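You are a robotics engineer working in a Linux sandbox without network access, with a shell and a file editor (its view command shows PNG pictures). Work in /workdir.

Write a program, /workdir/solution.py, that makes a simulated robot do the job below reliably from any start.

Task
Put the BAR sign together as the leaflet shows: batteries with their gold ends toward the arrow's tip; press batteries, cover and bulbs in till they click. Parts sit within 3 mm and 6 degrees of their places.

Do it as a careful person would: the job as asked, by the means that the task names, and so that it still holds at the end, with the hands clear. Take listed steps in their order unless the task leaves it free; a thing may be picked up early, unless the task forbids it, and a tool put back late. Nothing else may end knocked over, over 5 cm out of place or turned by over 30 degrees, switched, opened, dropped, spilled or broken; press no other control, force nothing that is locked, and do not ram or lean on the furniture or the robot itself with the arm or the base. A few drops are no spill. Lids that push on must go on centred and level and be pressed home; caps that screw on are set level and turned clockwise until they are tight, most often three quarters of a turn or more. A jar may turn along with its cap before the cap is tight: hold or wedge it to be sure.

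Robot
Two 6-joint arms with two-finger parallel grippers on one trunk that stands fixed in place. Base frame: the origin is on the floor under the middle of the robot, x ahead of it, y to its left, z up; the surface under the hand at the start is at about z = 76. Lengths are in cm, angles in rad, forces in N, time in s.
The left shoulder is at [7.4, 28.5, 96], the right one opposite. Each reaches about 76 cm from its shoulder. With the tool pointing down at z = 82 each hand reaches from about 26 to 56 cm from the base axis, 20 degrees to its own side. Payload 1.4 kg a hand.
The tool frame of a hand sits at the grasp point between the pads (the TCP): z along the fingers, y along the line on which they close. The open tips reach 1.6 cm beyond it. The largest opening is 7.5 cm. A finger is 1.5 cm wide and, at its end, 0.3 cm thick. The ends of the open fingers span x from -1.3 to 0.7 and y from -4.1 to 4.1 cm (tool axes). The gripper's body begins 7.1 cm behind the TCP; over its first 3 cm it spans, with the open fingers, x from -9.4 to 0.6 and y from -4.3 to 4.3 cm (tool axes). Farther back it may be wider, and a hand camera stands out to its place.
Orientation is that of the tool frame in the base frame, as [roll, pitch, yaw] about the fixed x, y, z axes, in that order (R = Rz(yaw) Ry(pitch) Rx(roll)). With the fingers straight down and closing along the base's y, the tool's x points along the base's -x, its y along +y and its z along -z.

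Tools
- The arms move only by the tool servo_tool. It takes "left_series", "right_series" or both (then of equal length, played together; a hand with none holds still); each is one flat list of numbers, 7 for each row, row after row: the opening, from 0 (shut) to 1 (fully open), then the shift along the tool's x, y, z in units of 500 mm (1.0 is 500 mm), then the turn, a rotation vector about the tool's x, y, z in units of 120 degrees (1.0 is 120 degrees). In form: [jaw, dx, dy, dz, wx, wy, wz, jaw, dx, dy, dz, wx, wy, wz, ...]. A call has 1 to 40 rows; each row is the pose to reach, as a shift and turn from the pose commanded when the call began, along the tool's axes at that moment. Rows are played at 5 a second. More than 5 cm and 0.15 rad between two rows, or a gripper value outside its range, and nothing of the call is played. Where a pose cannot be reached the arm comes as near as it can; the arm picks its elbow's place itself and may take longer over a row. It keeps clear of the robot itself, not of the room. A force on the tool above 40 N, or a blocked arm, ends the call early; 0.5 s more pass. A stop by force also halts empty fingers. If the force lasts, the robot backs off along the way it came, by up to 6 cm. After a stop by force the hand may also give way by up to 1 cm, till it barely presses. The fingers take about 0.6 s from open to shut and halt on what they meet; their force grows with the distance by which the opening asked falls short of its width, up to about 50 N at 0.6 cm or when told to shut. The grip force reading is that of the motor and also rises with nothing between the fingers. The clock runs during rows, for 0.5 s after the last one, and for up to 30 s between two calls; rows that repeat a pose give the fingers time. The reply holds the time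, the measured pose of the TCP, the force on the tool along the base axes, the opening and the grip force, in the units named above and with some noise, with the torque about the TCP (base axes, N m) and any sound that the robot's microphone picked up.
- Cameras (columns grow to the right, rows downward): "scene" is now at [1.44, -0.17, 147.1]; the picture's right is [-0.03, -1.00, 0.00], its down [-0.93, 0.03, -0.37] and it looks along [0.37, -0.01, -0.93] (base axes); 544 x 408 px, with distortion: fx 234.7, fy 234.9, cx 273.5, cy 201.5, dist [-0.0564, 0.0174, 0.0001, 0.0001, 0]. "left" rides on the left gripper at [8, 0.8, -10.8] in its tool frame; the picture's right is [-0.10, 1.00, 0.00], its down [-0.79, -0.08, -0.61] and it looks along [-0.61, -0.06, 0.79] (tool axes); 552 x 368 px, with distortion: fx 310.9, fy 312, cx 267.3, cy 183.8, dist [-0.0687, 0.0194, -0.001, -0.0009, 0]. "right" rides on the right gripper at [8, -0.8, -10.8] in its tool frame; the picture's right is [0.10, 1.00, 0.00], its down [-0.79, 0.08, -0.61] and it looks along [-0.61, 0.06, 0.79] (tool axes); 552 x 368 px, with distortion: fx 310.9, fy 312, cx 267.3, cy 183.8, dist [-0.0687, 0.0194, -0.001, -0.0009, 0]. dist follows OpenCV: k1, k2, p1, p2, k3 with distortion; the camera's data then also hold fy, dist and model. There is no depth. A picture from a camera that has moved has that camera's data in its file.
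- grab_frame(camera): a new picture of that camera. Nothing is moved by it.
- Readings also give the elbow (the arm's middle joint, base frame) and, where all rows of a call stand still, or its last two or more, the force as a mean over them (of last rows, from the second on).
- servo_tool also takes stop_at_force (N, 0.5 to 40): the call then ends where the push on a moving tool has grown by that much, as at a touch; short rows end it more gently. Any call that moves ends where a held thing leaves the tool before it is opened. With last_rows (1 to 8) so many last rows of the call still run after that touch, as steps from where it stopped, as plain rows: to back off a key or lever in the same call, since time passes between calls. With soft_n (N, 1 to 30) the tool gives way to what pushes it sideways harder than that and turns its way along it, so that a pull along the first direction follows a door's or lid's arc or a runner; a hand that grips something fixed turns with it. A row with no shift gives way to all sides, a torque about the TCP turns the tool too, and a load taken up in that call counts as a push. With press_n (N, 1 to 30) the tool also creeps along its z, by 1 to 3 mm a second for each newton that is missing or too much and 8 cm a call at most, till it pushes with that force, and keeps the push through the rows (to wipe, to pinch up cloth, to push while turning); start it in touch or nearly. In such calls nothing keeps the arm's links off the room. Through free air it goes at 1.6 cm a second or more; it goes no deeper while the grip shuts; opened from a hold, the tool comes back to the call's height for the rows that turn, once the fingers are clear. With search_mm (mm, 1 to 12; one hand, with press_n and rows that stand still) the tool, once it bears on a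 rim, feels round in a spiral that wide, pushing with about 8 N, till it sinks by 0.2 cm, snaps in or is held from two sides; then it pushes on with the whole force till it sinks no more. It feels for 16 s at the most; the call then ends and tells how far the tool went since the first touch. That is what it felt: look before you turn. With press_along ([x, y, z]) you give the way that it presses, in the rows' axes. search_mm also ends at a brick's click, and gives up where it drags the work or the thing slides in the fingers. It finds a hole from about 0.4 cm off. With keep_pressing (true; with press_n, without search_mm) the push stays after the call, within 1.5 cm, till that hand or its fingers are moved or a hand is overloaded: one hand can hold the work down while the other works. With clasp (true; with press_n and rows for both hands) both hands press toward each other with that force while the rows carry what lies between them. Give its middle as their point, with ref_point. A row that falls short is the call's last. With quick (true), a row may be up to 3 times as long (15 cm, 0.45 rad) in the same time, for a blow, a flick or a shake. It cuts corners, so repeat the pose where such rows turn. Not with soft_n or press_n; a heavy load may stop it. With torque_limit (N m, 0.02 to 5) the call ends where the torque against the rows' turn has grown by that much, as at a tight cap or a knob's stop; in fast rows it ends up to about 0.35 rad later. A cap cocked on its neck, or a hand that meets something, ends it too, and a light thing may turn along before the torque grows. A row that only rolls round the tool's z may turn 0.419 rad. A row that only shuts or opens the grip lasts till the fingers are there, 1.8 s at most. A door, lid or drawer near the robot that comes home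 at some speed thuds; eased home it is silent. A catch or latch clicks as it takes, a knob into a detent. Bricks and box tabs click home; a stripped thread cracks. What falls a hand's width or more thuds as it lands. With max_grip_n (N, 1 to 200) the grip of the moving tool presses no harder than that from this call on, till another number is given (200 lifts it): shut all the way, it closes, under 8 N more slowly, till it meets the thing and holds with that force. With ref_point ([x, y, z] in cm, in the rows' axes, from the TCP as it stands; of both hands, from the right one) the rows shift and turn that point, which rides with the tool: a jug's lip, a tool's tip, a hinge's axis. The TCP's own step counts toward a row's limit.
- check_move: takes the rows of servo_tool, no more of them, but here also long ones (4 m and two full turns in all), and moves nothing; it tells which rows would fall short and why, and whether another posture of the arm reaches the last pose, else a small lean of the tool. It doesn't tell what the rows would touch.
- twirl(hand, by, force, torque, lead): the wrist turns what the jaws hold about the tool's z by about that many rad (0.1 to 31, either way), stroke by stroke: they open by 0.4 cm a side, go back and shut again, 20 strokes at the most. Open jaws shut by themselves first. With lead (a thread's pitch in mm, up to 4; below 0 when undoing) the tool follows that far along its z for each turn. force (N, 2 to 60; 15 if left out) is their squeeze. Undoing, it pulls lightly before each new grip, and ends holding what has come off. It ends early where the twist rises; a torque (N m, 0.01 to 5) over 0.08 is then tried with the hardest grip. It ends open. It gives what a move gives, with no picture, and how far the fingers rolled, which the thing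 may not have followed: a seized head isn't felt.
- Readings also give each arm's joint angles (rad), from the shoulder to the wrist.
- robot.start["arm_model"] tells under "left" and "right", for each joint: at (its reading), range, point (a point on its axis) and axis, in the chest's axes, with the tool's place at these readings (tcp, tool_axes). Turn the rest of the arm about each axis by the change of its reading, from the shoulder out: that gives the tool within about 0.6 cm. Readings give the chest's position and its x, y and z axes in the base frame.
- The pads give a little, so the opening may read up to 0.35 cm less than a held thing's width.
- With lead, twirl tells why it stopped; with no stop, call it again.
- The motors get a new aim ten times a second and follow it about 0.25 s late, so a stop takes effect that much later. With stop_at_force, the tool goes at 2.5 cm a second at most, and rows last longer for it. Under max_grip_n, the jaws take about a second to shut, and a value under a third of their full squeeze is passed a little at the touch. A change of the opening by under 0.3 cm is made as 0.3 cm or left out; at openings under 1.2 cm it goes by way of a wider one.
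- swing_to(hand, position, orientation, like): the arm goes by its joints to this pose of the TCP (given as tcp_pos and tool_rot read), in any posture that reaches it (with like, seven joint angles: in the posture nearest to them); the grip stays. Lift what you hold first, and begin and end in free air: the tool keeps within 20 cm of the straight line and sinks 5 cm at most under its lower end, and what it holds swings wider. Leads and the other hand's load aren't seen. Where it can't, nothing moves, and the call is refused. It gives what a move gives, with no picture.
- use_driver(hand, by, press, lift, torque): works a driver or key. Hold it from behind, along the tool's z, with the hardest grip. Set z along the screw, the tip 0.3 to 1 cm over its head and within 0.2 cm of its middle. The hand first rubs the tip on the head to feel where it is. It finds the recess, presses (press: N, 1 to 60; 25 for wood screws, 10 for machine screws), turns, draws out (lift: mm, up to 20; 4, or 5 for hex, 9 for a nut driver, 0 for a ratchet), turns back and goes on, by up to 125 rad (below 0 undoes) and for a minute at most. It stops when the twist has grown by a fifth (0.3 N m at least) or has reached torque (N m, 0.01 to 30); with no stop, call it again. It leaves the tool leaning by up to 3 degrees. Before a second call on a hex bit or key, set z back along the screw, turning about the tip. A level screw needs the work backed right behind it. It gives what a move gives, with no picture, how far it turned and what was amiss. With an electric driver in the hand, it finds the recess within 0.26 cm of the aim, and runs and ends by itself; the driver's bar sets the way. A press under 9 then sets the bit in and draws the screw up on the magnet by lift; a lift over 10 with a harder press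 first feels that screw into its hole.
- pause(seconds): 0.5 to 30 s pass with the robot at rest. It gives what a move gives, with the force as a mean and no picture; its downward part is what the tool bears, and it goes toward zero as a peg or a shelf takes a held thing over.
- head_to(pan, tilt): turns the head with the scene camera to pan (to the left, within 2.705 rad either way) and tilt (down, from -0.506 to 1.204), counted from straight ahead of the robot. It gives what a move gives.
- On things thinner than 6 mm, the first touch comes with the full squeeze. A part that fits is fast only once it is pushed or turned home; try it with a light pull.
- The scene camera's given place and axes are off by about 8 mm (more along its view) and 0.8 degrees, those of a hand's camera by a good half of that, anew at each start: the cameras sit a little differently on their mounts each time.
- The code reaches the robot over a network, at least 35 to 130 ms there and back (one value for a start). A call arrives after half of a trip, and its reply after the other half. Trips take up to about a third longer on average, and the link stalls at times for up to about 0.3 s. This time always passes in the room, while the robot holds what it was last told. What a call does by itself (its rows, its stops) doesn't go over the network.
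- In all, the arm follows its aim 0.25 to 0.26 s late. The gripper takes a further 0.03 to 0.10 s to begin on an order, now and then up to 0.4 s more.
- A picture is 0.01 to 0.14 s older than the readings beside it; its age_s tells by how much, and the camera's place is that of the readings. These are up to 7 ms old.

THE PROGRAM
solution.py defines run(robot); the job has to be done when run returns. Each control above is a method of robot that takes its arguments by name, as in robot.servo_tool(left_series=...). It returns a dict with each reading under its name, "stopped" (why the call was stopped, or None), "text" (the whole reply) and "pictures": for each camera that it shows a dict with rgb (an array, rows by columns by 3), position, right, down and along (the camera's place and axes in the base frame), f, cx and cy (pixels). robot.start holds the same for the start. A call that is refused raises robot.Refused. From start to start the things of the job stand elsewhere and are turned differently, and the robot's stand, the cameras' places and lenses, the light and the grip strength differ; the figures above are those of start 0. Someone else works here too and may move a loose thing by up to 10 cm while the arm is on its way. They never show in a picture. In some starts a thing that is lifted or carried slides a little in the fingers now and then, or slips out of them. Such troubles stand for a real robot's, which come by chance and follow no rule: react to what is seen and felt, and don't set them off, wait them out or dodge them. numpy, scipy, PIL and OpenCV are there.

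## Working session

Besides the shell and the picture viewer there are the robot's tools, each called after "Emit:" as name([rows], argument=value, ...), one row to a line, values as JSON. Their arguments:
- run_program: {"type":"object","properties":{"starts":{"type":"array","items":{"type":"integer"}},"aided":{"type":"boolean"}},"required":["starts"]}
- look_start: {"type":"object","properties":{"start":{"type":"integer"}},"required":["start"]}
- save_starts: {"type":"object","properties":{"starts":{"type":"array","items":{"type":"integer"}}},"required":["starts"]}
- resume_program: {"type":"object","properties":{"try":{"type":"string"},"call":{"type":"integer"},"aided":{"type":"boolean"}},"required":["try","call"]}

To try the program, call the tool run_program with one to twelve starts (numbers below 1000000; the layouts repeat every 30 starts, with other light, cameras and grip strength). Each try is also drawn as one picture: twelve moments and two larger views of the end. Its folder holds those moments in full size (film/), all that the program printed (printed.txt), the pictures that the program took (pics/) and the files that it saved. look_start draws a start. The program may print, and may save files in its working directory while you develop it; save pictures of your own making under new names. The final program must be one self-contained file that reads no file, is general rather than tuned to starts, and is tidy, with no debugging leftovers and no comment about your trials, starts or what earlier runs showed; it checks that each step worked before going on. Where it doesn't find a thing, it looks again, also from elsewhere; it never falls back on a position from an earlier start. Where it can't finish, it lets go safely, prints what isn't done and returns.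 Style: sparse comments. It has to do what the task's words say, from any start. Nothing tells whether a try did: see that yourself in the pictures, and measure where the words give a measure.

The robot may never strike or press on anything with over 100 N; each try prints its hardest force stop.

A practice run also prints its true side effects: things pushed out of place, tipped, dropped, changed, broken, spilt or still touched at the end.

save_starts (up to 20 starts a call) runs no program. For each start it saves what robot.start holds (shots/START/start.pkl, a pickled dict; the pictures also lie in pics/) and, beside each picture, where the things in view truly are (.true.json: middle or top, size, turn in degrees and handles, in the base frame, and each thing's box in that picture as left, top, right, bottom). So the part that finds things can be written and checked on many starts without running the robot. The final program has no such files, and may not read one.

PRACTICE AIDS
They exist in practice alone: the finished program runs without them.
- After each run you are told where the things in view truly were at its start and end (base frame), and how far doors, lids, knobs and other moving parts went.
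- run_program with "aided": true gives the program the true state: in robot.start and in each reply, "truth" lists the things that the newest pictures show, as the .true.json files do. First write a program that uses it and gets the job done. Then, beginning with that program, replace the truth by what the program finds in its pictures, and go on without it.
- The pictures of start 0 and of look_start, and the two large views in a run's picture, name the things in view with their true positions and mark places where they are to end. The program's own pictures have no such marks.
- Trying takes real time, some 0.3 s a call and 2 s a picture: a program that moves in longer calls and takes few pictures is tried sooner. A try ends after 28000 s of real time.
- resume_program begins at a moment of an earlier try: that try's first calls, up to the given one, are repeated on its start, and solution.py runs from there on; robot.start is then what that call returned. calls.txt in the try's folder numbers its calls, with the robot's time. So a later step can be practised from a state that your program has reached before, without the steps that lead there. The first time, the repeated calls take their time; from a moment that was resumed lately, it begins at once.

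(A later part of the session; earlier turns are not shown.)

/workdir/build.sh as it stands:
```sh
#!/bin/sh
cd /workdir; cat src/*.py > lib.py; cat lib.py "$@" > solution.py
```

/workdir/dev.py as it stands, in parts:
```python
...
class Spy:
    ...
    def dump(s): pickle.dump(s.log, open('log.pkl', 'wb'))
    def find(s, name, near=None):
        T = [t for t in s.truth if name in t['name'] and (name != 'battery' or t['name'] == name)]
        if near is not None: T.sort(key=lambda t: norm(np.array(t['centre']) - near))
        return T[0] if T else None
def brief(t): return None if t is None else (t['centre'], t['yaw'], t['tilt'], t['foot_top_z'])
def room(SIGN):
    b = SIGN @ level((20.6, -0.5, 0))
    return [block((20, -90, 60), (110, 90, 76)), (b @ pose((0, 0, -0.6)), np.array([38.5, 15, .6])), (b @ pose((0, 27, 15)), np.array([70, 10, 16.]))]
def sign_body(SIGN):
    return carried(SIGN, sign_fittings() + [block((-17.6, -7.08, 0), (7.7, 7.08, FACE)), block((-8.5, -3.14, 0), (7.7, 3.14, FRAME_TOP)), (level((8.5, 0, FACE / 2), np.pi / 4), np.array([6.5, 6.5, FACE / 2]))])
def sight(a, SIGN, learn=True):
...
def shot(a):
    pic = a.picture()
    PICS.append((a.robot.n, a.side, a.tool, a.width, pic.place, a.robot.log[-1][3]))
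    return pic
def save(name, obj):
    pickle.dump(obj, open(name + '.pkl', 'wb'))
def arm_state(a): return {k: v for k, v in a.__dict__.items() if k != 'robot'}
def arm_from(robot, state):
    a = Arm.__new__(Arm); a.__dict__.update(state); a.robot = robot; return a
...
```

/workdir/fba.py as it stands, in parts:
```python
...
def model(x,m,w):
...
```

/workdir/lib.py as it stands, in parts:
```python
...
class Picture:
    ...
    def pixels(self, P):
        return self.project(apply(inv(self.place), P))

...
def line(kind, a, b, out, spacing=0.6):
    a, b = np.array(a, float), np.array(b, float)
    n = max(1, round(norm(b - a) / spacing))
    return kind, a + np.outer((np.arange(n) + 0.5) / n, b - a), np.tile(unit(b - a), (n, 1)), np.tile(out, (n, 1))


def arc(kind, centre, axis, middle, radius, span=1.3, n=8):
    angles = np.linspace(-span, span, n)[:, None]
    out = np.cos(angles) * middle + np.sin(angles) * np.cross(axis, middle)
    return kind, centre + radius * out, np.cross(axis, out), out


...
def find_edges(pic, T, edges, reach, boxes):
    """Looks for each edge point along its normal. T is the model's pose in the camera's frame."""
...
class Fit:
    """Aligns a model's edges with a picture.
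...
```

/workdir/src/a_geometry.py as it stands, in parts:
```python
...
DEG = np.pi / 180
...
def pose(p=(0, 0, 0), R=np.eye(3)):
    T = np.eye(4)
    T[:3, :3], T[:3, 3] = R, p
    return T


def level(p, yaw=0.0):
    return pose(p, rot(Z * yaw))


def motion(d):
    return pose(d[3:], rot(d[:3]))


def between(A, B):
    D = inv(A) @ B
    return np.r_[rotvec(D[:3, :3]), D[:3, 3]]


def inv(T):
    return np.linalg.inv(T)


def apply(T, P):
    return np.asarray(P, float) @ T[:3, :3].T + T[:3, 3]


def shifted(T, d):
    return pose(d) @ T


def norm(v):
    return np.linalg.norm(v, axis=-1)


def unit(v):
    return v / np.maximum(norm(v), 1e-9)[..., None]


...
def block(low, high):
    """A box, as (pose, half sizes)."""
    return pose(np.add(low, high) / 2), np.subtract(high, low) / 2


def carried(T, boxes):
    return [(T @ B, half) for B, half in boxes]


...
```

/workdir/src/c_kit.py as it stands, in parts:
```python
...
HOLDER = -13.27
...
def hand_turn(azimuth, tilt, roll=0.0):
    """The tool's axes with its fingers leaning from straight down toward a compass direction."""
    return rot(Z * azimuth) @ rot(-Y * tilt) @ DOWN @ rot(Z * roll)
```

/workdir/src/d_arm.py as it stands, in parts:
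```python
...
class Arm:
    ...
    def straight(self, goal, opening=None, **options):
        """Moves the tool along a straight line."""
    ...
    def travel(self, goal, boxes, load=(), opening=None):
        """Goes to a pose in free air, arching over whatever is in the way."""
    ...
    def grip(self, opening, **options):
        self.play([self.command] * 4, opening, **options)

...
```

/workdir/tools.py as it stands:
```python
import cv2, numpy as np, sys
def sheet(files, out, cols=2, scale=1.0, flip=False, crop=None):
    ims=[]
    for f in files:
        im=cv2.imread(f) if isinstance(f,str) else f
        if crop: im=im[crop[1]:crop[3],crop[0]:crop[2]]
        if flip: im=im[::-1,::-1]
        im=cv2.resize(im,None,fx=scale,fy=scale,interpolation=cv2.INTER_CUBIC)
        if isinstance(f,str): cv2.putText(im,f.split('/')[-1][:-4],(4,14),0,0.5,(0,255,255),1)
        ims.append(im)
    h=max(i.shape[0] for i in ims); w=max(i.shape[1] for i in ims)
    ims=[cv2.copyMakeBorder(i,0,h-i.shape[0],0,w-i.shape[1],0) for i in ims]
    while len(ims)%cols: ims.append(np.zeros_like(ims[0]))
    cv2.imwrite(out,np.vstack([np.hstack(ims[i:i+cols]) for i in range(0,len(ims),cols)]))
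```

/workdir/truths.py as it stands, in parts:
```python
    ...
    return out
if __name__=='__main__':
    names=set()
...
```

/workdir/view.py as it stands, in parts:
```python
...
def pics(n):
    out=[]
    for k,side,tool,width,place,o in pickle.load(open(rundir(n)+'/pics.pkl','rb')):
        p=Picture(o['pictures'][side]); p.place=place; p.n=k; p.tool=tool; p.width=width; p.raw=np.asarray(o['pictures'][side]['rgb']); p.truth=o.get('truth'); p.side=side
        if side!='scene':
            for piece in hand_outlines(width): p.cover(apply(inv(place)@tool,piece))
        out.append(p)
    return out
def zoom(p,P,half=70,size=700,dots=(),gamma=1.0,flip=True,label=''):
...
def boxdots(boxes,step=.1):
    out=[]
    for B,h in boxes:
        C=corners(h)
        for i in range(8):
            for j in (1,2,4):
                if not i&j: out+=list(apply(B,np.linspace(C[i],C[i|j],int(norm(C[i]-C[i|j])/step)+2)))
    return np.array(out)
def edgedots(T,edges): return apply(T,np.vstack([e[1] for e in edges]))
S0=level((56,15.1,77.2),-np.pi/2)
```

View /workdir/v/a.png

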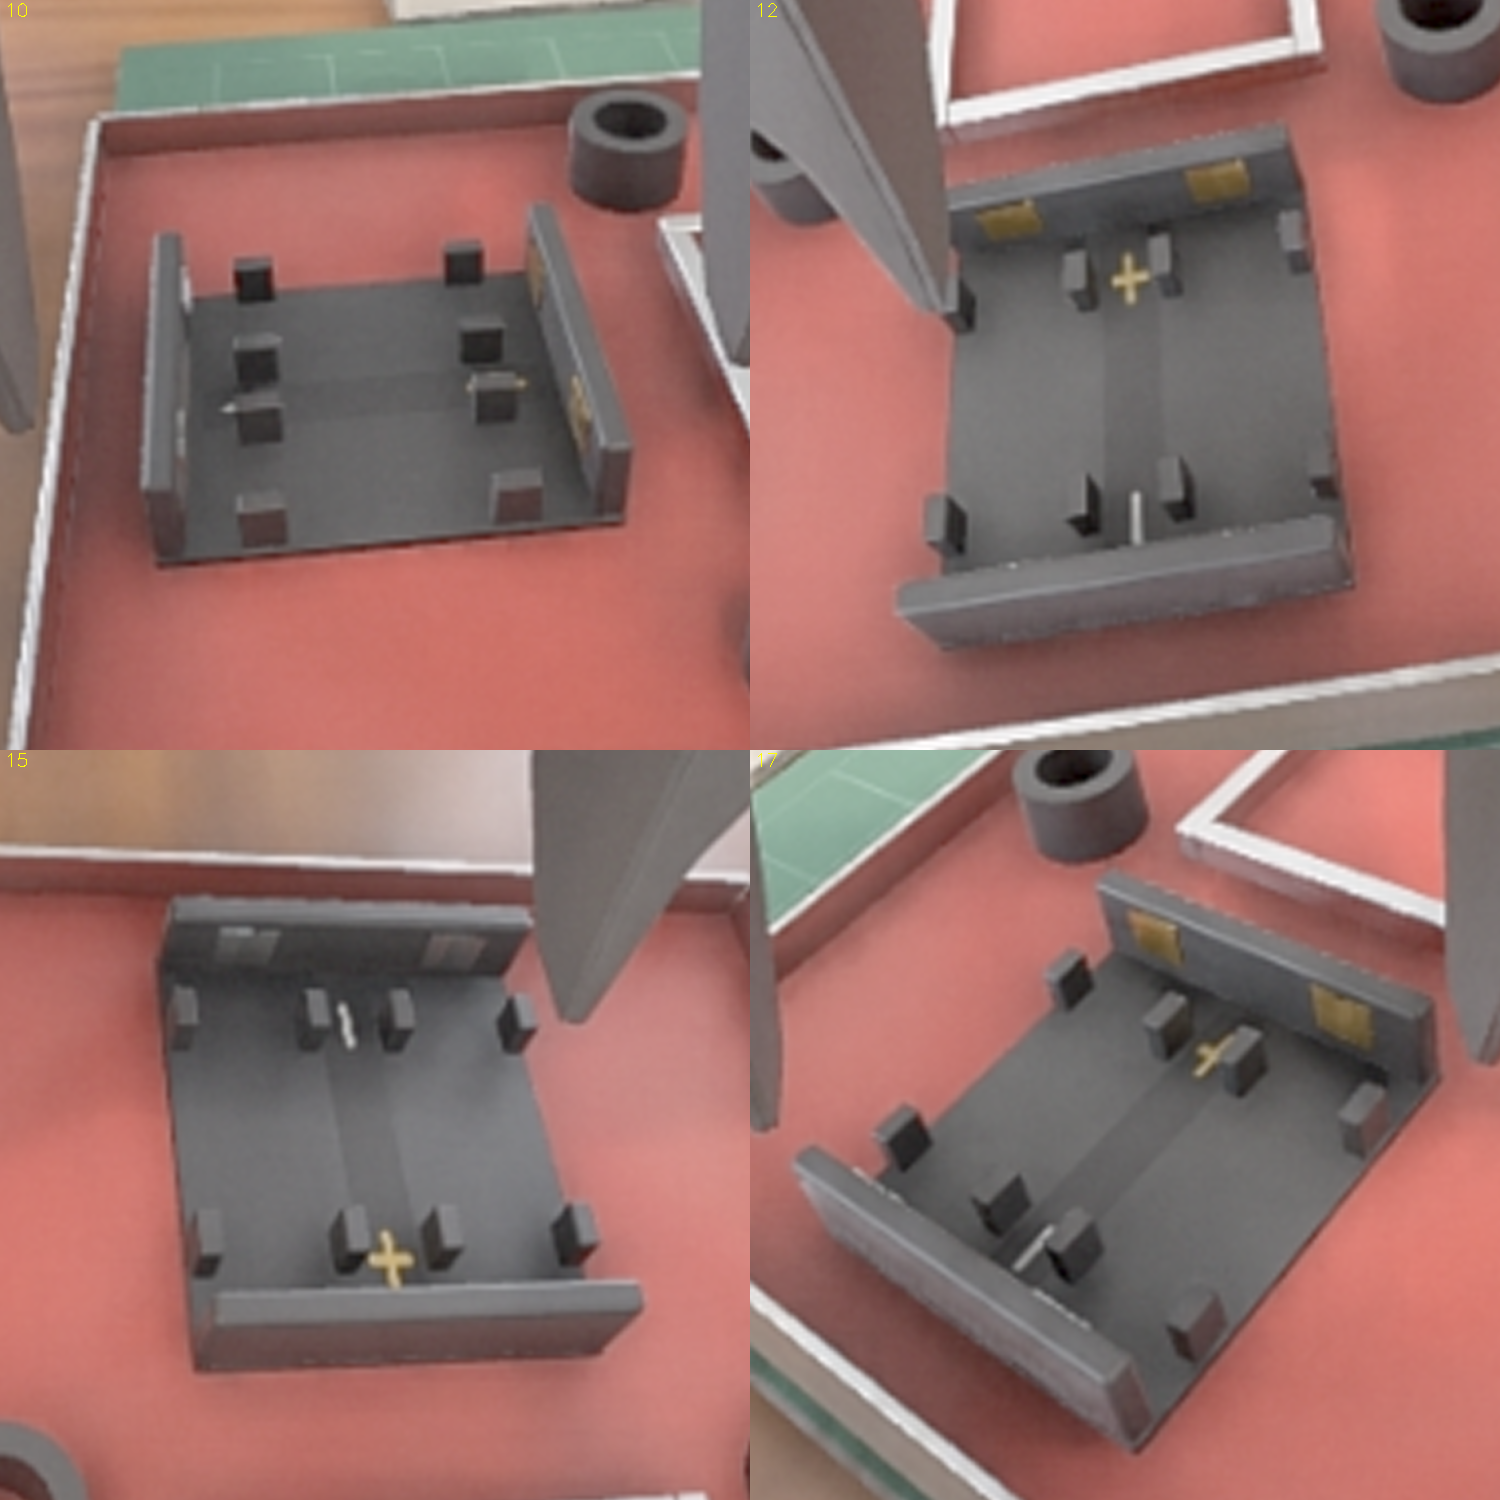

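```bash
cd /workdir && cat >> view.py <<'E'
def unzoom(p,P,half,size,xy,flip=True):
    c=p.pixels(np.array(P,float)) if len(P)==3 else np.array(P,float)
    return c+(np.array(xy,float)-size/2)/(size/(2*half)*(-1 if flip else 1))
def tri(obs,x0):
    from scipy.optimize import least_squares
    r=least_squares(lambda x:np.concatenate([p.pixels(x)-uv for p,uv in obs]),x0); return r.x,np.abs(r.fun).max()
E
python3 -c "
from view import *
P=pics(8)
H=apply(S0,(HOLDER,0,2.5))
a=[(262,500),(258,403),(257,343),(253,265),(519,478),(494,381),(481,323),(463,248)]
b=[(185,250),(315,252),(398,253),(522,258),(206,475),(357,472),(445,472),(582,470)]
for u,v in zip(a,b):
    x,e=tri([(P[3],unzoom(P[3],H,85,750,u)),(P[5],unzoom(P[5],H,85,750,v))],H); print(apply(inv(S0),x)-(HOLDER,0,0),round(e,2))
bx=[block((HOLDER+s*1.55-.25,v-.12,2.06),(HOLDER+s*1.55+.25,v+.12,2.7)) for s in(-1,1) for v in(-2.3,-.55,.55,2.3)]+[block((HOLDER+s*2.76-.2,-2.59,1.9),(HOLDER+s*2.76+.2,2.59,3.28)) for s in (-1,1)]
D=boxdots(carried(S0,bx),.15)
sheet([zoom(p,H,85,750,[(D,(0,255,0))],gamma=.6) for p in P[4:6]]+[zoom(P[7],(34.9,18.8,76.7),85,750),zoom(P[7],(38.9,25.5,77.4),85,750)],'v/a.png')
"
```

```text
[-1.63 -2.44  2.88] 0.43
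[-1.64 -0.67  2.84] 0.62
[-1.62  0.49  2.88] 0.58
[-1.63  2.33  2.81] 0.39
[ 1.55 -2.47  2.88] 0.2
[ 1.53 -0.61  2.81] 0.46
[1.55 0.52 2.84] 0.1
[1.55 2.35 2.79] 0.29
```

View /workdir/v/a.png

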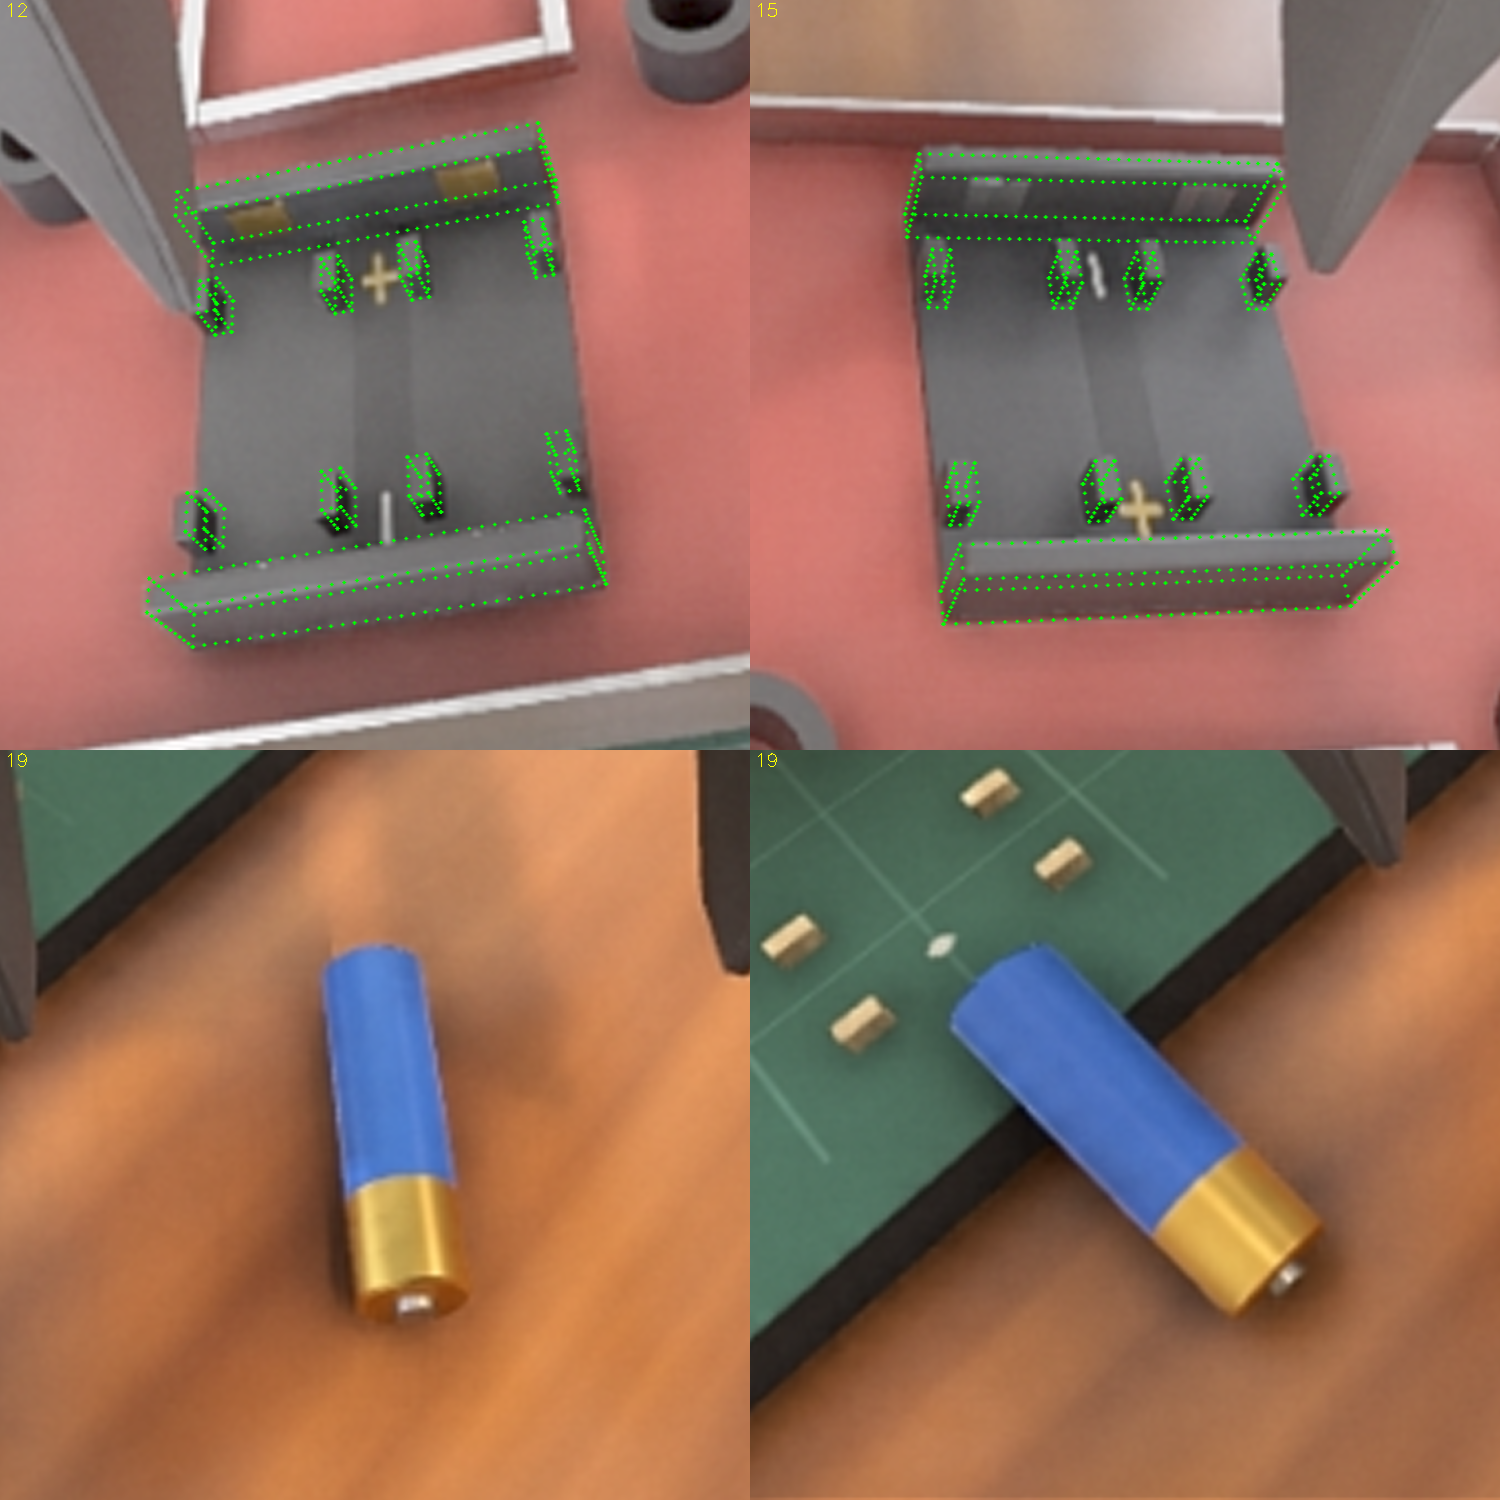

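```bash
cd /workdir
cat >> dev.py <<'E'
import glob
def rundir(n): return glob.glob(f'/workdir/runs/{n:03d}_*')[0]
def restore(r, n, name='arms'):
    k, l, rr = pickle.load(open(f'{rundir(n)}/{name}.pkl', 'rb'))[:3]
    r.n = k
    return arm_from(r, l), arm_from(r, rr)
def keep(r, L, R, name='arms', *more):
    print('KEEP', name, r.n); save(name, (r.n, arm_state(L), arm_state(R)) + more)
def go(a, boxes, p, az, t, roll=0, **kw):
    a.travel(pose(p, hand_turn(az * DEG, t * DEG, roll * DEG)), boxes, **kw)
S0 = level((56, 15.1, 77.2), -np.pi / 2)
E
cat > x.py <<'E'
def main(r):
    L, R = restore(r, 8)
    boxes = room(S0) + sign_body(S0) + [block((41, -43, 77), (53, -18, 82))]
    for p, az, t in [((34.9, 18.8, 79.5), 45, 0), ((34.9, 18.8, 79.5), 100, 0), ((36, 18.8, 79.5), -100, 10)]:
        try: go(L, boxes, p, az, t); shot(L)
        except Trouble as e: print(e)
    go(L, boxes, (28, 42, 92), 25, 10)
    for p, az, t in [((50, 0, 90), 35, 20), ((45, 5, 88), 50, 20), ((52, -2, 85), 35, 25), ((48, -8, 84), 70, 25)]:
        go(R, boxes, p, az, t); sight(R, S0)
    for p, az, t in [((60, -19.5, 82), 10, 25), ((61, -19, 82), 55, 35), ((61, -20, 82), -35, 35), ((55, -31, 83), 0, 15), ((54, -31, 83), 60, 15), ((54, -31, 83), -60, 15), ((64, -41, 83), -10, 32), ((63, -41, 83), 35, 40), ((62, -42, 83), -50, 40), ((43.9, -21.5, 85), 0, 20)]:
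        try: go(R, boxes, p, az, t); shot(R)
        except Trouble as e: print(e)
    keep(r, L, R, 'pre')
    B = level((43.9, -21.5, 80.75))
    G = pose((0, 0, 0), hand_turn(0, 20 * DEG)) @ pose((0.2, 0, -0.7))
    R.straight(B @ G, 4.5); shot(R)
    R.grip(0, max_grip_n=20); shot(R)
    R.straight(shifted(B @ G, Z * 4)); shot(R)
    go(R, boxes, (47, -10, 83), 20, 20); sight(R, S0)
    R.straight(level((47, -10, 77.2 + 2.85 + .2), 20 * DEG) @ G); sight(R, S0)
    print(brief(r.find('bulb', (47, -10, 80))))
    R.straight(level((47, -10, 77.2 + 2.85 - .05), 20 * DEG) @ G); sight(R, S0)
    print(brief(r.find('bulb', (47, -10, 80))))
    R.grip(4.5); shot(R)
    print(brief(r.find('bulb', (47, -10, 80))))
    R.straight(R.tool @ pose((0, 0, -4)), 7.5); shot(R)
    print(brief(r.find('bulb', (47, -10, 80))))
    for p, az, t in [((49, -10, 81), 20, 45), ((47, -9, 83), 80, 20)]:
        go(R, boxes + [block((45.7, -11.3, 77), (48.3, -8.7, 81.3))], p, az, t); sight(R, S0)
    print(brief(r.find('bulb', (47, -10, 80))))
    keep(r, L, R)
E
./build.sh dev.py x.py
```

```text
(no output)
```

Emit:
resume_program(try="runs/008_start0", call=19, aided=true)

```text
start 0: the program ran to its end; ended at 134 s after 55 calls; force stops 0; side effects: none; picture: runs/009_start0/film.png
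truly, at the start (base frame, cm): cream letter tile middle [55.3, -35.4, 78.2], turned -96.0 degrees; yellow letter tile middle [55.9, -28.0, 78.2], turned 111.0 degrees; teal letter tile middle [62.1, -19.5, 78.2], turned -81.0 degrees; yellow globe bulb middle [43.9, -21.5, 79.9], turned -90.0 degrees; yellow globe bulb middle [49.7, -21.5, 79.9], turned -90.0 degrees; white globe bulb middle [43.9, -33.5, 79.9], turned -90.0 degrees; white globe bulb middle [49.7, -33.5, 79.9], turned -90.0 degrees; yellow globe bulb middle [49.7, -27.5, 79.9], turned -90.0 degrees; yellow globe bulb middle [49.7, -39.5, 79.9], turned -90.0 degrees; white globe bulb middle [43.9, -39.5, 79.9], turned -90.0 degrees; yellow globe bulb middle [43.9, -27.5, 79.9], turned -90.0 degrees; battery middle [34.9, 18.8, 76.7], turned 135.0 degrees; battery middle [38.9, 25.5, 77.4], turned -179.0 degrees; battery cover middle [66.0, -41.2, 78.2], turned 9.0 degrees; blunt pencil middle [42.5, -65.1, 76.4], turned -91.0 degrees; blunt pencil middle [44.7, -65.1, 76.4], turned -90.0 degrees
truly, at the end (base frame, cm): cream letter tile middle [55.3, -35.4, 78.2], turned -96.0 degrees; yellow letter tile middle [55.9, -28.0, 78.2], turned 111.0 degrees; teal letter tile middle [62.1, -19.5, 78.2], turned -81.0 degrees; yellow globe bulb middle [47.3, -9.8, 79.2], turned -70.0 degrees; yellow globe bulb middle [49.7, -21.5, 79.9], turned -90.0 degrees; white globe bulb middle [43.9, -33.5, 79.9], turned -90.0 degrees; white globe bulb middle [49.7, -33.5, 79.9], turned -90.0 degrees; yellow globe bulb middle [49.7, -27.5, 79.9], turned -90.0 degrees; yellow globe bulb middle [43.9, -27.5, 79.9], turned -90.0 degrees; battery middle [34.9, 18.8, 76.7], turned 135.0 degrees; battery middle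 [38.9, 25.5, 77.4], turned -179.0 degrees; battery cover middle [66.0, -41.2, 78.2], turned 9.0 degrees; green project board middle [55.5, -5.5, 77.5], turned -90.0 degrees; arrow sign middle [56.0, 14.9, 78.8], turned -90.0 degrees; teal t-shirt middle [29.1, 68.9, 79.1], its own corners (two of the hem, then the upper outer ends) [[25.9, 67.8, 76.9], [28.5, 67.1, 76.1], [34.9, 60.3, 76.1], [26.4, 78.9, 76.2]], the middle of its top edge [33.5, 70.6, 76.2], 21% lying open; folded booklet middle [51.0, 58.0, 76.1], turned 5.0 degrees
truly, parts that move: coin tube rack slides from 0 (shut) to 40 (open) mm: -0 at the start, -0 to -0 on the way, -0 at the end; coin sorter crank turns from 0 (shut) to 360 (open) degrees: -0 at the start, -0 to -0 on the way, -0 at the end
4] w 7.5 0.0 {'t': 73.9}
  sight [48.15 -8.08 84.14] 345 0.81 miss [0.03 0.05 0.19] [ 0.1  -0.27 -0.01] sd [0.05 0.04 0.08]
35 servo r 13  [ 60.01 -19.6   81.77] F [-1.7 -0.4 -0.6] w 7.5 0.1 {'t': 77.3}
37 servo r 13  [ 61.17 -19.16  81.73] F [2.  0.4 1. ] w 7.5 0.2 {'t': 80.7}
39 servo r 21  [ 61.08 -20.13  81.52] F [ 0.6  0.2 -0.2] w 7.5 0.1 {'t': 85.7}
41 servo r 10  [ 55.09 -31.04  82.81] F [ 2.3  0.2 -0.4] w 7.5 0.0 {'t': 88.5}
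43 servo r 15  [ 54.09 -31.08  82.83] F [-10.5   0.7  -0.7] w 7.5 0.1 {'t': 92.2}
45 servo r 29  [ 54.13 -30.87  83.08] F [-4.1  0.   0.8] w 7.5 0.1 {'t': 98.8}
47 servo r 12  [ 64.28 -40.94  83.  ] F [-2.3  1.3  0.9] w 7.5 0.0 {'t': 102.0}
49 servo r 13  [ 63.14 -40.92  83.23] F [-3.3  1.2 -0.6] w 7.5 0.0 {'t': 105.4}
51 servo r 21  [ 62.43 -41.94  82.78] F [2.4 0.2 0.4] w 7.5 0.0 {'t': 110.3}
53 servo r 17  [ 44.04 -21.49  84.56] F [ 2.7 -0.5 -0.2] w 7.5 0.0 {'t': 114.5}
KEEP pre 54
55 servo r 3  [ 43.66 -21.47  80.92] F [ 1.9 -0.5  1. ] w 4.51 0.0 {'t': 116.0}
57 servo r 4 {'max_grip_n': 20} [ 43.52 -21.56  80.73] F [ 0.2 -0.7 -0.7] w 2.38 19.9 {'t': 118.7}
59 servo r 3  [ 43.64 -21.62  85.01] F [ 0.   0.3 -1.1] w 2.38 20.0 {'t': 120.0}
61 servo r 8  [ 46.93 -10.1   82.62] F [-2.7 -1.3  0.2] w 2.38 18.9 {'t': 122.4}
  sight [ 46.82 -10.02  82.89] 255 0.79 miss [ 0.02 -0.15  0.06] [ 0.01 -0.09 -0.21] sd [0.07 0.06 0.09]
63 servo r 2  [ 46.66 -10.13  80.53] F [0.4 0.7 1. ] w 2.38 19.6 {'t': 123.7}
  sight [ 46.57 -10.16  80.9 ] 161 0.75 miss [-0.15 -0.17  0.06] [-0.06  0.21 -0.17] sd [0.14 0.11 0.15]
([47.1, -10.0, 79.7], -70.0, 0, [77.6, 81.7])
65 servo r 2  [46.85 -9.92 80.16] F [-1.  -0.1  0.2] w 2.38 20.1 {'t': 124.9}
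  sight [ 46.57 -10.14  80.56] 151 0.77 miss [-0.05 -0.05  0.04] [ 0.03 -0.09 -0.05] sd [0.16 0.12 0.16]
([47.2, -9.8, 79.3], -70.0, 0, [77.2, 81.4])
67 servo r 4  [46.87 -9.9  80.16] F [-0.7 -1.4  0.1] w 4.48 0.0 {'t': 126.7}
([47.3, -9.8, 79.2], -70.0, 0, [77.2, 81.3])
69 servo r 3  [ 45.6  -10.4   84.09] F [ 1.5  0.2 -2.7] w 7.48 0.1 {'t': 128.1}
([47.3, -9.8, 79.2], -70.0, 0, [77.2, 81.3])
71 servo r 6  [ 49.33 -10.21  80.54] F [ 3.5  1.7 -1.5] w 7.48 0.0 {'t': 130.1}
  sight [ 49.06 -10.07  81.13] 112 0.43 miss [ 0.44  0.32 -0.2 ] [ 0.08 -0.26  1.32] sd [0.16 0.13 0.2 ]
73 servo r 17  [47.09 -9.32 82.72] F [-2.4 -0.8  0.6] w 7.48 0.0 {'t': 134.3}
  sight [47.01 -9.13 82.95] 144 0.93 miss [ 0.06  0.12 -0.03] [ 0.2  -0.24 -0.17] sd [0.1  0.08 0.14]
([47.3, -9.8, 79.2], -70.0, 0, [77.2, 81.3])
KEEP arms 74
```

```bash
cd /workdir && head -22 runs/009_start0/printed.txt; python3 -c "
from view import *
P=pics(9)
print([(i,p.n) for i,p in enumerate(P)])
c=[(34.9,18.8,76.7)]*3+[None]*4+[(62.1,-19.5,78.2)]*3+[(55.6,-31.5,78.2)]*3+[(66,-41.2,78.2)]*3
sheet([zoom(p,x,150 if 9<i<13 else 110,400) for i,(p,x) in enumerate(zip(P,c)) if x],'v/a.png',cols=3)
sheet([zoom(p,apply(p.tool,(0,0,1.5)),80,400) for p in P[17:]],'v/b.png',cols=3)
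"
```

```text
20 servo l 23  [35.01 18.62 79.8 ] F [ 0.4 -1.1  0.2] w 7.5 0.1 {'t': 42.6}
22 servo l 15  [34.85 18.74 79.62] F [ 0.3 -0.9  1.8] w 7.5 0.1 {'t': 46.4}
24 servo l 39  [36.07 18.49 79.45] F [0.5 0.5 0.5] w 7.5 0.1 {'t': 55.0}
26 servo l 24  [28.14 41.95 91.98] F [1.9 1.2 0.1] w 7.5 0.0 {'t': 60.6}
27 servo r 29  [49.93  0.41 89.95] F [-3.9 -2.7 -1.3] w 7.5 0.0 {'t': 67.1}
  sight [49.99  0.29 89.96] 365 0.95 miss [-0.07  0.36  0.14] [-0.06 -1.14  0.63] sd [0.01 0.02 0.04]
29 servo r 6  [45.1   4.8  87.88] F [4.  3.8 1.4] w 7.5 0.1 {'t': 69.2}
  sight [45.1   5.09 88.  ] 437 0.92 miss [-0.   -0.06 -0.04] [-0.26 -0.1  -0.08] sd [0.01 0.02 0.03]
31 servo r 7  [52.06 -2.54 84.85] F [ 4.3  1.8 -0.2] w 7.5 0.1 {'t': 71.5}
  sight [52.02 -2.02 84.97] 286 0.97 miss [-0.09 -0.24  0.07] [-0.02 -0.1  -0.09] sd [0.02 0.02 0.03]
33 servo r 8  [48.29 -8.29 84.09] F [4.9 2.8 0.4] w 7.5 0.0 {'t': 73.9}
  sight [48.15 -8.08 84.14] 345 0.81 miss [0.03 0.05 0.19] [ 0.1  -0.27 -0.01] sd [0.05 0.04 0.08]
35 servo r 13  [ 60.01 -19.6   81.77] F [-1.7 -0.4 -0.6] w 7.5 0.1 {'t': 77.3}
37 servo r 13  [ 61.17 -19.16  81.73] F [2.  0.4 1. ] w 7.5 0.2 {'t': 80.7}
39 servo r 21  [ 61.08 -20.13  81.52] F [ 0.6  0.2 -0.2] w 7.5 0.1 {'t': 85.7}
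41 servo r 10  [ 55.09 -31.04  82.81] F [ 2.3  0.2 -0.4] w 7.5 0.0 {'t': 88.5}
43 servo r 15  [ 54.09 -31.08  82.83] F [-10.5   0.7  -0.7] w 7.5 0.1 {'t': 92.2}
45 servo r 29  [ 54.13 -30.87  83.08] F [-4.1  0.   0.8] w 7.5 0.1 {'t': 98.8}
47 servo r 12  [ 64.28 -40.94  83.  ] F [-2.3  1.3  0.9] w 7.5 0.0 {'t': 102.0}
49 servo r 13  [ 63.14 -40.92  83.23] F [-3.3  1.2 -0.6] w 7.5 0.0 {'t': 105.4}
51 servo r 21  [ 62.43 -41.94  82.78] F [2.4 0.2 0.4] w 7.5 0.0 {'t': 110.3}
53 servo r 17  [ 44.04 -21.49  84.56] F [ 2.7 -0.5 -0.2] w 7.5 0.0 {'t': 114.5}
[(0, 21), (1, 23), (2, 25), (3, 28), (4, 30), (5, 32), (6, 34), (7, 36), (8, 38), (9, 40), (10, 42), (11, 44), (12, 46), (13, 48), (14, 50), (15, 52), (16, 54), (17, 56), (18, 58), (19, 60), (20, 62), (21, 64), (22, 66), (23, 68), (24, 70), (25, 72), (26, 74)]
```

View /workdir/v/a.png

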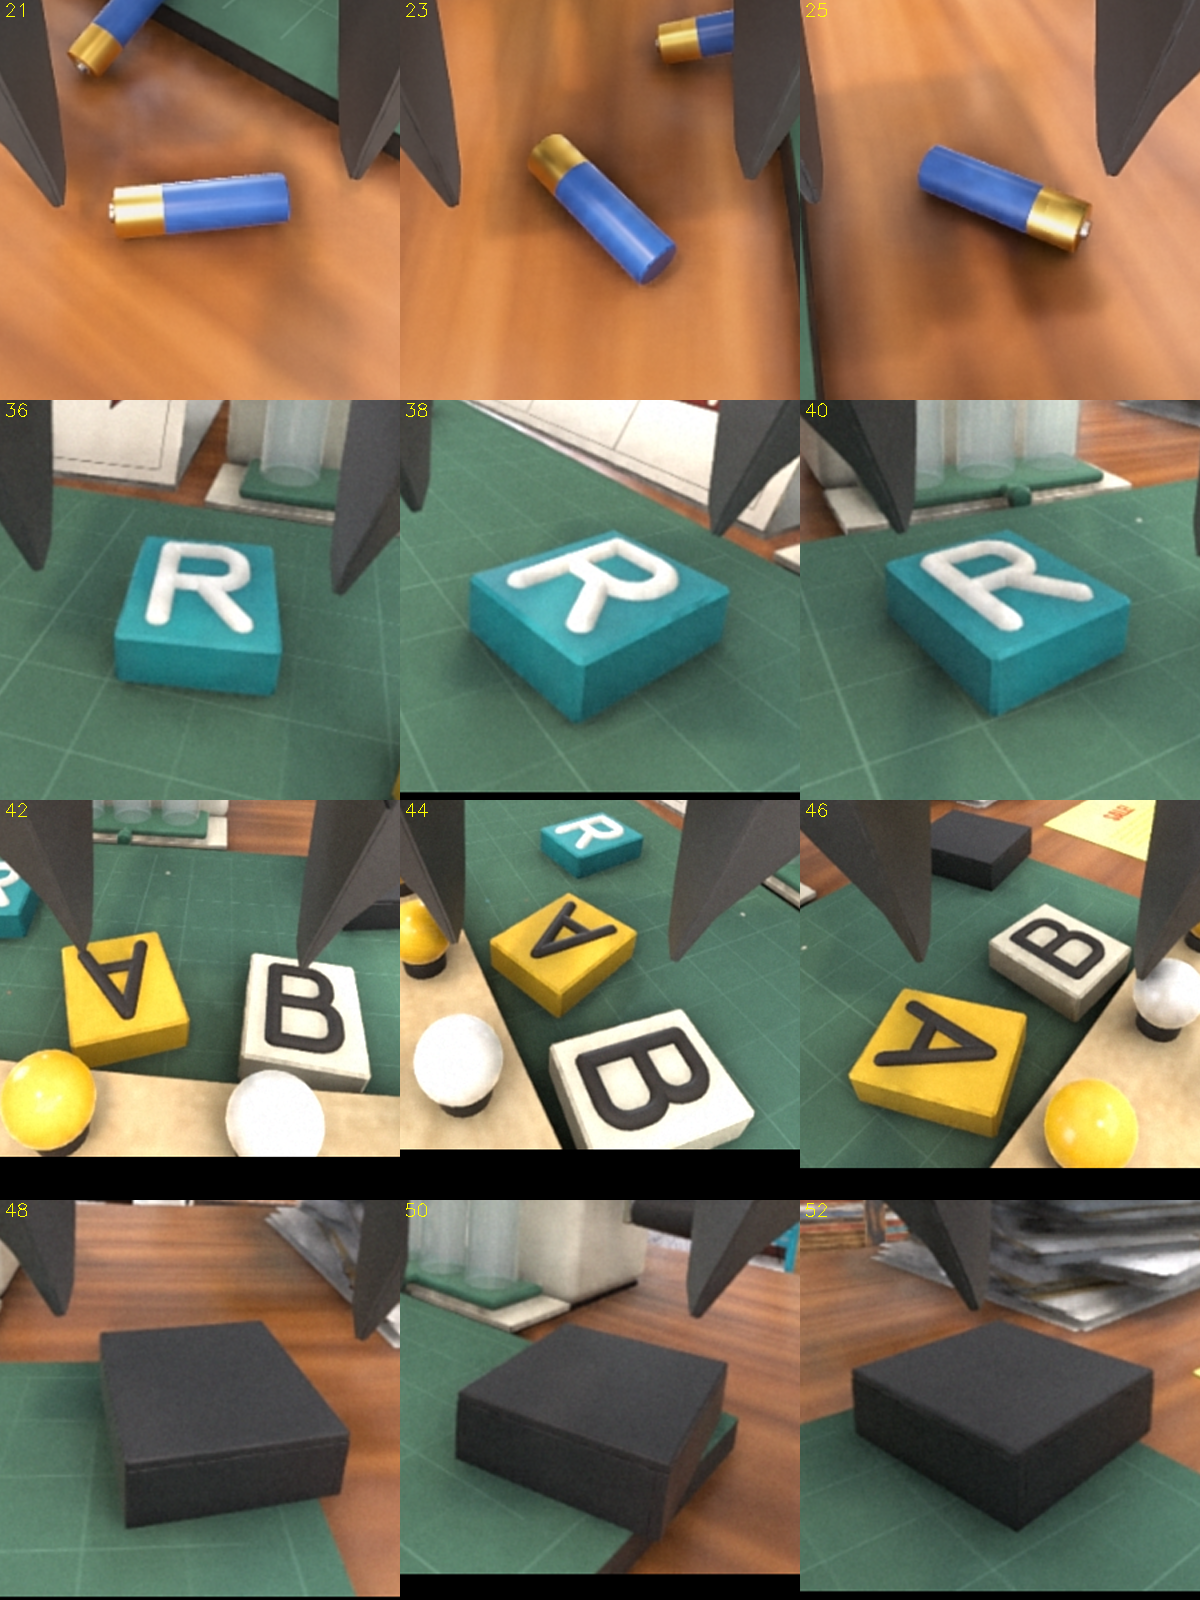

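View /workdir/v/b.png

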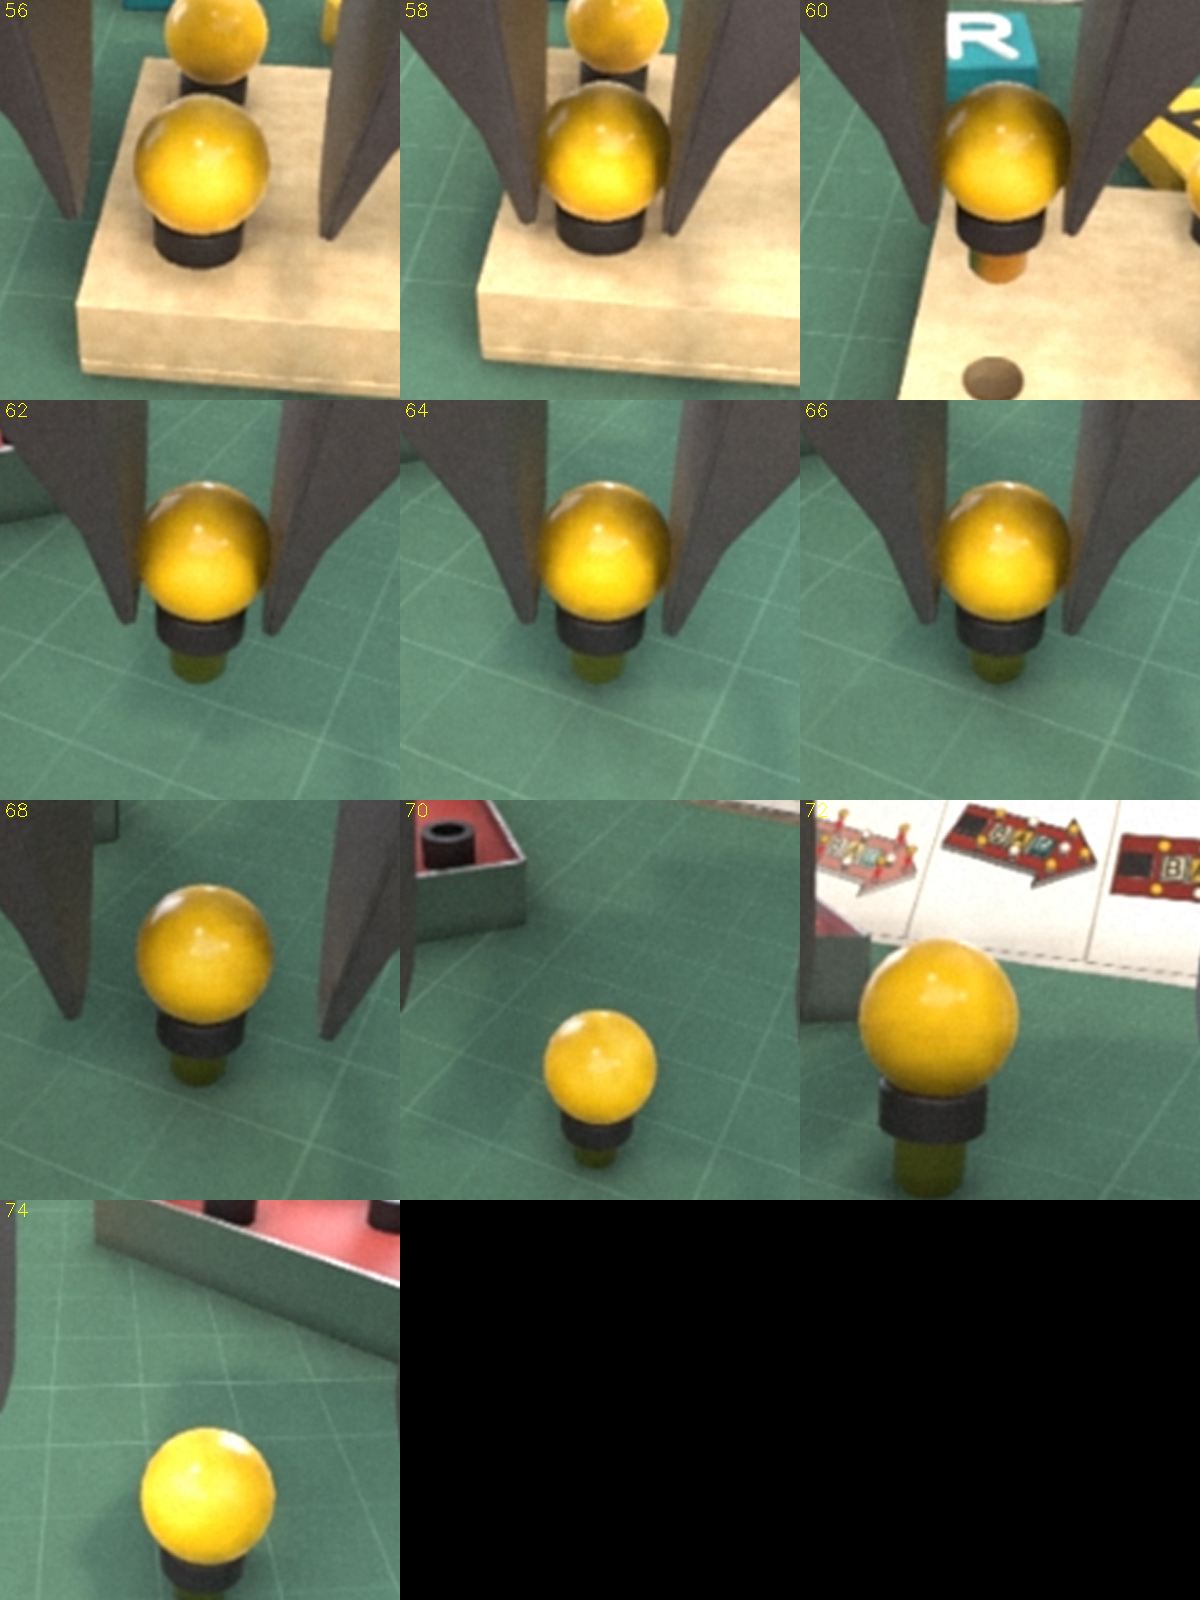

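```bash
cd /workdir
cat > pba.py <<'E'
from view import *
from scipy.optimize import least_squares
def box_edges(kind, half, eye):
    edges = []
    for k in range(3):
        i, j = (k + 1) % 3, (k + 2) % 3
        for a, b in itertools.product((-1, 1), repeat=2):
            first, second, along = a * np.eye(3)[i], b * np.eye(3)[j], np.eye(3)[k] * (half[k] - 0.15)
            middle = (first + second) * half
            faces = [n for n in (first, second) if n @ (eye - middle) > 0]
            if faces:
                n=int(round(half[k]))*4
                edges.append(line(kind if len(faces) == 1 else 'crease', middle - along, middle + along, unit(first + second), 2*norm(along)/n))
    return edges
def drum_edges(kind, axis, low, high, r, eye, ends=(1, 1)):
    up = eye - axis * (eye @ axis); c = r / norm(up); up = unit(up)
    edges = []
    for s in (-1, 1):
        n = c * up + s * np.sqrt(1 - c * c) * np.cross(axis, up)
        edges.append(line(kind, low * axis + r * n, high * axis + r * n, n, abs(high-low)/8))
    for s, h, wanted in zip((-1, 1), (low, high), ends):
        if wanted == 2 or wanted and s * (eye @ axis - h) < 0:
            k, P, T, _ = arc(kind, h * axis, axis, up, r, 1.1)
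            edges.append((k, P, T, np.tile(s * axis, (len(P), 1))))
        elif wanted: edges.append(arc(kind, h * axis, axis, -up, r, 1.1))
    return edges
def ball_edges(kind, r, eye):
    d = norm(eye); view = eye / d
    return [arc(kind, view * r * r / d, view, unit(np.cross(view, (0.3,0.2,1))), r * np.sqrt(1 - r * r / d / d), np.pi * 39 / 40, 40)]
def bundle(P, guess, model, th, free, per_view=True, name=''):
    th = np.array(th, float); Ts = [guess] * len(P) if np.ndim(guess) == 2 else list(guess)
    Ts = [Fit(p, T, lambda e: model(e, th), [.05] * 3 + [.4] * 3, [14, 10, 6, 4, 3]).pose for p, T in zip(P, Ts)]
    G = [guess] * len(P) if np.ndim(guess) == 2 else list(guess)
    for reach in (4, 3, 2, 2):
        obs = []
        for p, T in zip(P, Ts):
            C = inv(p.place) @ T; eye = inv(C)[:3, 3]; E = model(eye, th); A = np.vstack([e[1] for e in E])
            Q, uv, nrm, _ = find_edges(p, C, E, reach, [])
            obs.append((eye, [int(norm(A - q).argmin()) for q in Q], uv, nrm))
        def res(x):
            t = th.copy(); t[free] = x[:len(free)]; out = []
            common = motion(x[len(free):len(free) + 6])
            for i, (p, T, (eye, idx, uv, nrm)) in enumerate(zip(P, Ts, obs)):
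                d = x[len(free) + 6 + 6 * i:][:6]; A = np.vstack([e[1] for e in model(eye, t)])[idx]
                out.append(((p.pixels(apply(T @ motion(d), A)) - uv) * nrm).sum(1) / .4)
                out.append(between(G[i] @ common, T @ motion(d)) / ([.004] * 3 + [.06] * 3))
            return np.concatenate(out + [x[len(free):len(free) + 6] / ([.02] * 3 + [.2] * 3)])
        r = least_squares(res, np.r_[th[free], np.zeros(6 + 6 * len(P))], loss='soft_l1')
        th[free] = r.x[:len(free)]; Ts = [T @ motion(r.x[len(free) + 6 + 6 * i:][:6]) for i, T in enumerate(Ts)]
    print(name, th.round(3), 'common', r.x[len(free):len(free) + 6], 'med', np.median(np.abs(r.fun)) * .4)
    return th, Ts, [zoom(p, T[:3, 3], 75, 450, [(edgedots(T, model(inv(inv(p.place) @ T)[:3, 3], th)), (255, 0, 255))]) for p, T in zip(P, Ts)]
if __name__ == '__main__':
    P = pics(9); ims = []
    bat = lambda e, t: drum_edges('blue', X, t[0], t[1], t[3], e, (1, 2)) + drum_edges('crease', X, t[1], t[2], t[4], e, (0, 1))
    ims += bundle([pics(8)[7]] + P[:3], level((34.9, 18.8, 76.7), 135 * DEG), bat, [-2.5, 1.2, 2.4, .7, .7], [1, 2, 3, 4], name='bat')[2][:3]
    for kind, c, yaw, Q in (('teal', (62.1, -19.5), -81, P[7:10]), ('yellow', (55.9, -28), 111, P[10:13]), ('cream', (55.3, -35.4), -96, P[10:13])):
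        th, Ts, im = bundle(Q, level(c + (78.1,), yaw * DEG), lambda e, t: box_edges(kind, t, e), [2.2, 2.7, .9], [0, 1, 2], name=kind); ims += im[1:2]
        pickle.dump((Ts, th), open(f'/tmp/{kind}.pkl', 'wb'))
    ims += bundle(P[13:16], level((66, -41.2, 78.25), 9 * DEG), lambda e, t: box_edges('black', t, e), [3.35, 2.95, 1.05], [0, 1, 2], name='cover')[2]
    bulb = lambda e, t: ball_edges('yellow', t[0], e) + drum_edges('black', Z, t[1], -1.2, t[2], e, (1, 0)) + drum_edges('crease', Z, t[3], t[1] - .3, t[4], e, (1, 0))
    ims += bundle([P[i] for i in (23, 24, 25)], level((47.3, -9.8, 80.05)), bulb, [1.25, -1.8, .9, -2.85, .58], [1, 2, 3, 4], name='bulb')[2]
    sheet(ims, 'v/a.png', cols=3)
E
python3 pba.py
```

```text
bat [-2.5   0.96  2.31  0.72  0.71] common [ 0.   -0.01  0.01  0.08  0.17 -0.02] med 0.13026783409222017/workdir/pba.py:13: RuntimeWarning: divide by zero encountered in scalar divide
  edges.append(line(kind if len(faces) == 1 else 'crease', middle - along, middle + along, unit(first + second), 2*norm(along)/n))
Traceback (most recent call last):
  File "/workdir/pba.py", line 57, in <module>
    th, Ts, im = bundle(Q, level(c + (78.1,), yaw * DEG), lambda e, t: box_edges(kind, t, e), [2.2, 2.7, .9], [0, 1, 2], name=kind); ims += im[1:2]
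                 ~~~~~~^^^^^^^^^^^^^^^^^^^^^^^^^^^^^^^^^^^^^^^^^^^^^^^^^^^^^^^^^^^^^^^^^^^^^^^^^^^^^^^^^^^^^^^^^^^^^^^^^^^^^^^^^^^^
  File "/workdir/pba.py", line 48, in bundle
    r = least_squares(res, np.r_[th[free], np.zeros(6 + 6 * len(P))], loss='soft_l1')
  File "/workdir/pba.py", line 44, in res
    d = x[len(free) + 6 + 6 * i:][:6]; A = np.vstack([e[1] for e in model(eye, t)])[idx]
                                           ~~~~~~~~~~~~~~~~~~~~~~~~~~~~~~~~~~~~~~~~^^^^^
IndexError: index 50 is out of bounds for axis 0 with size 50
```

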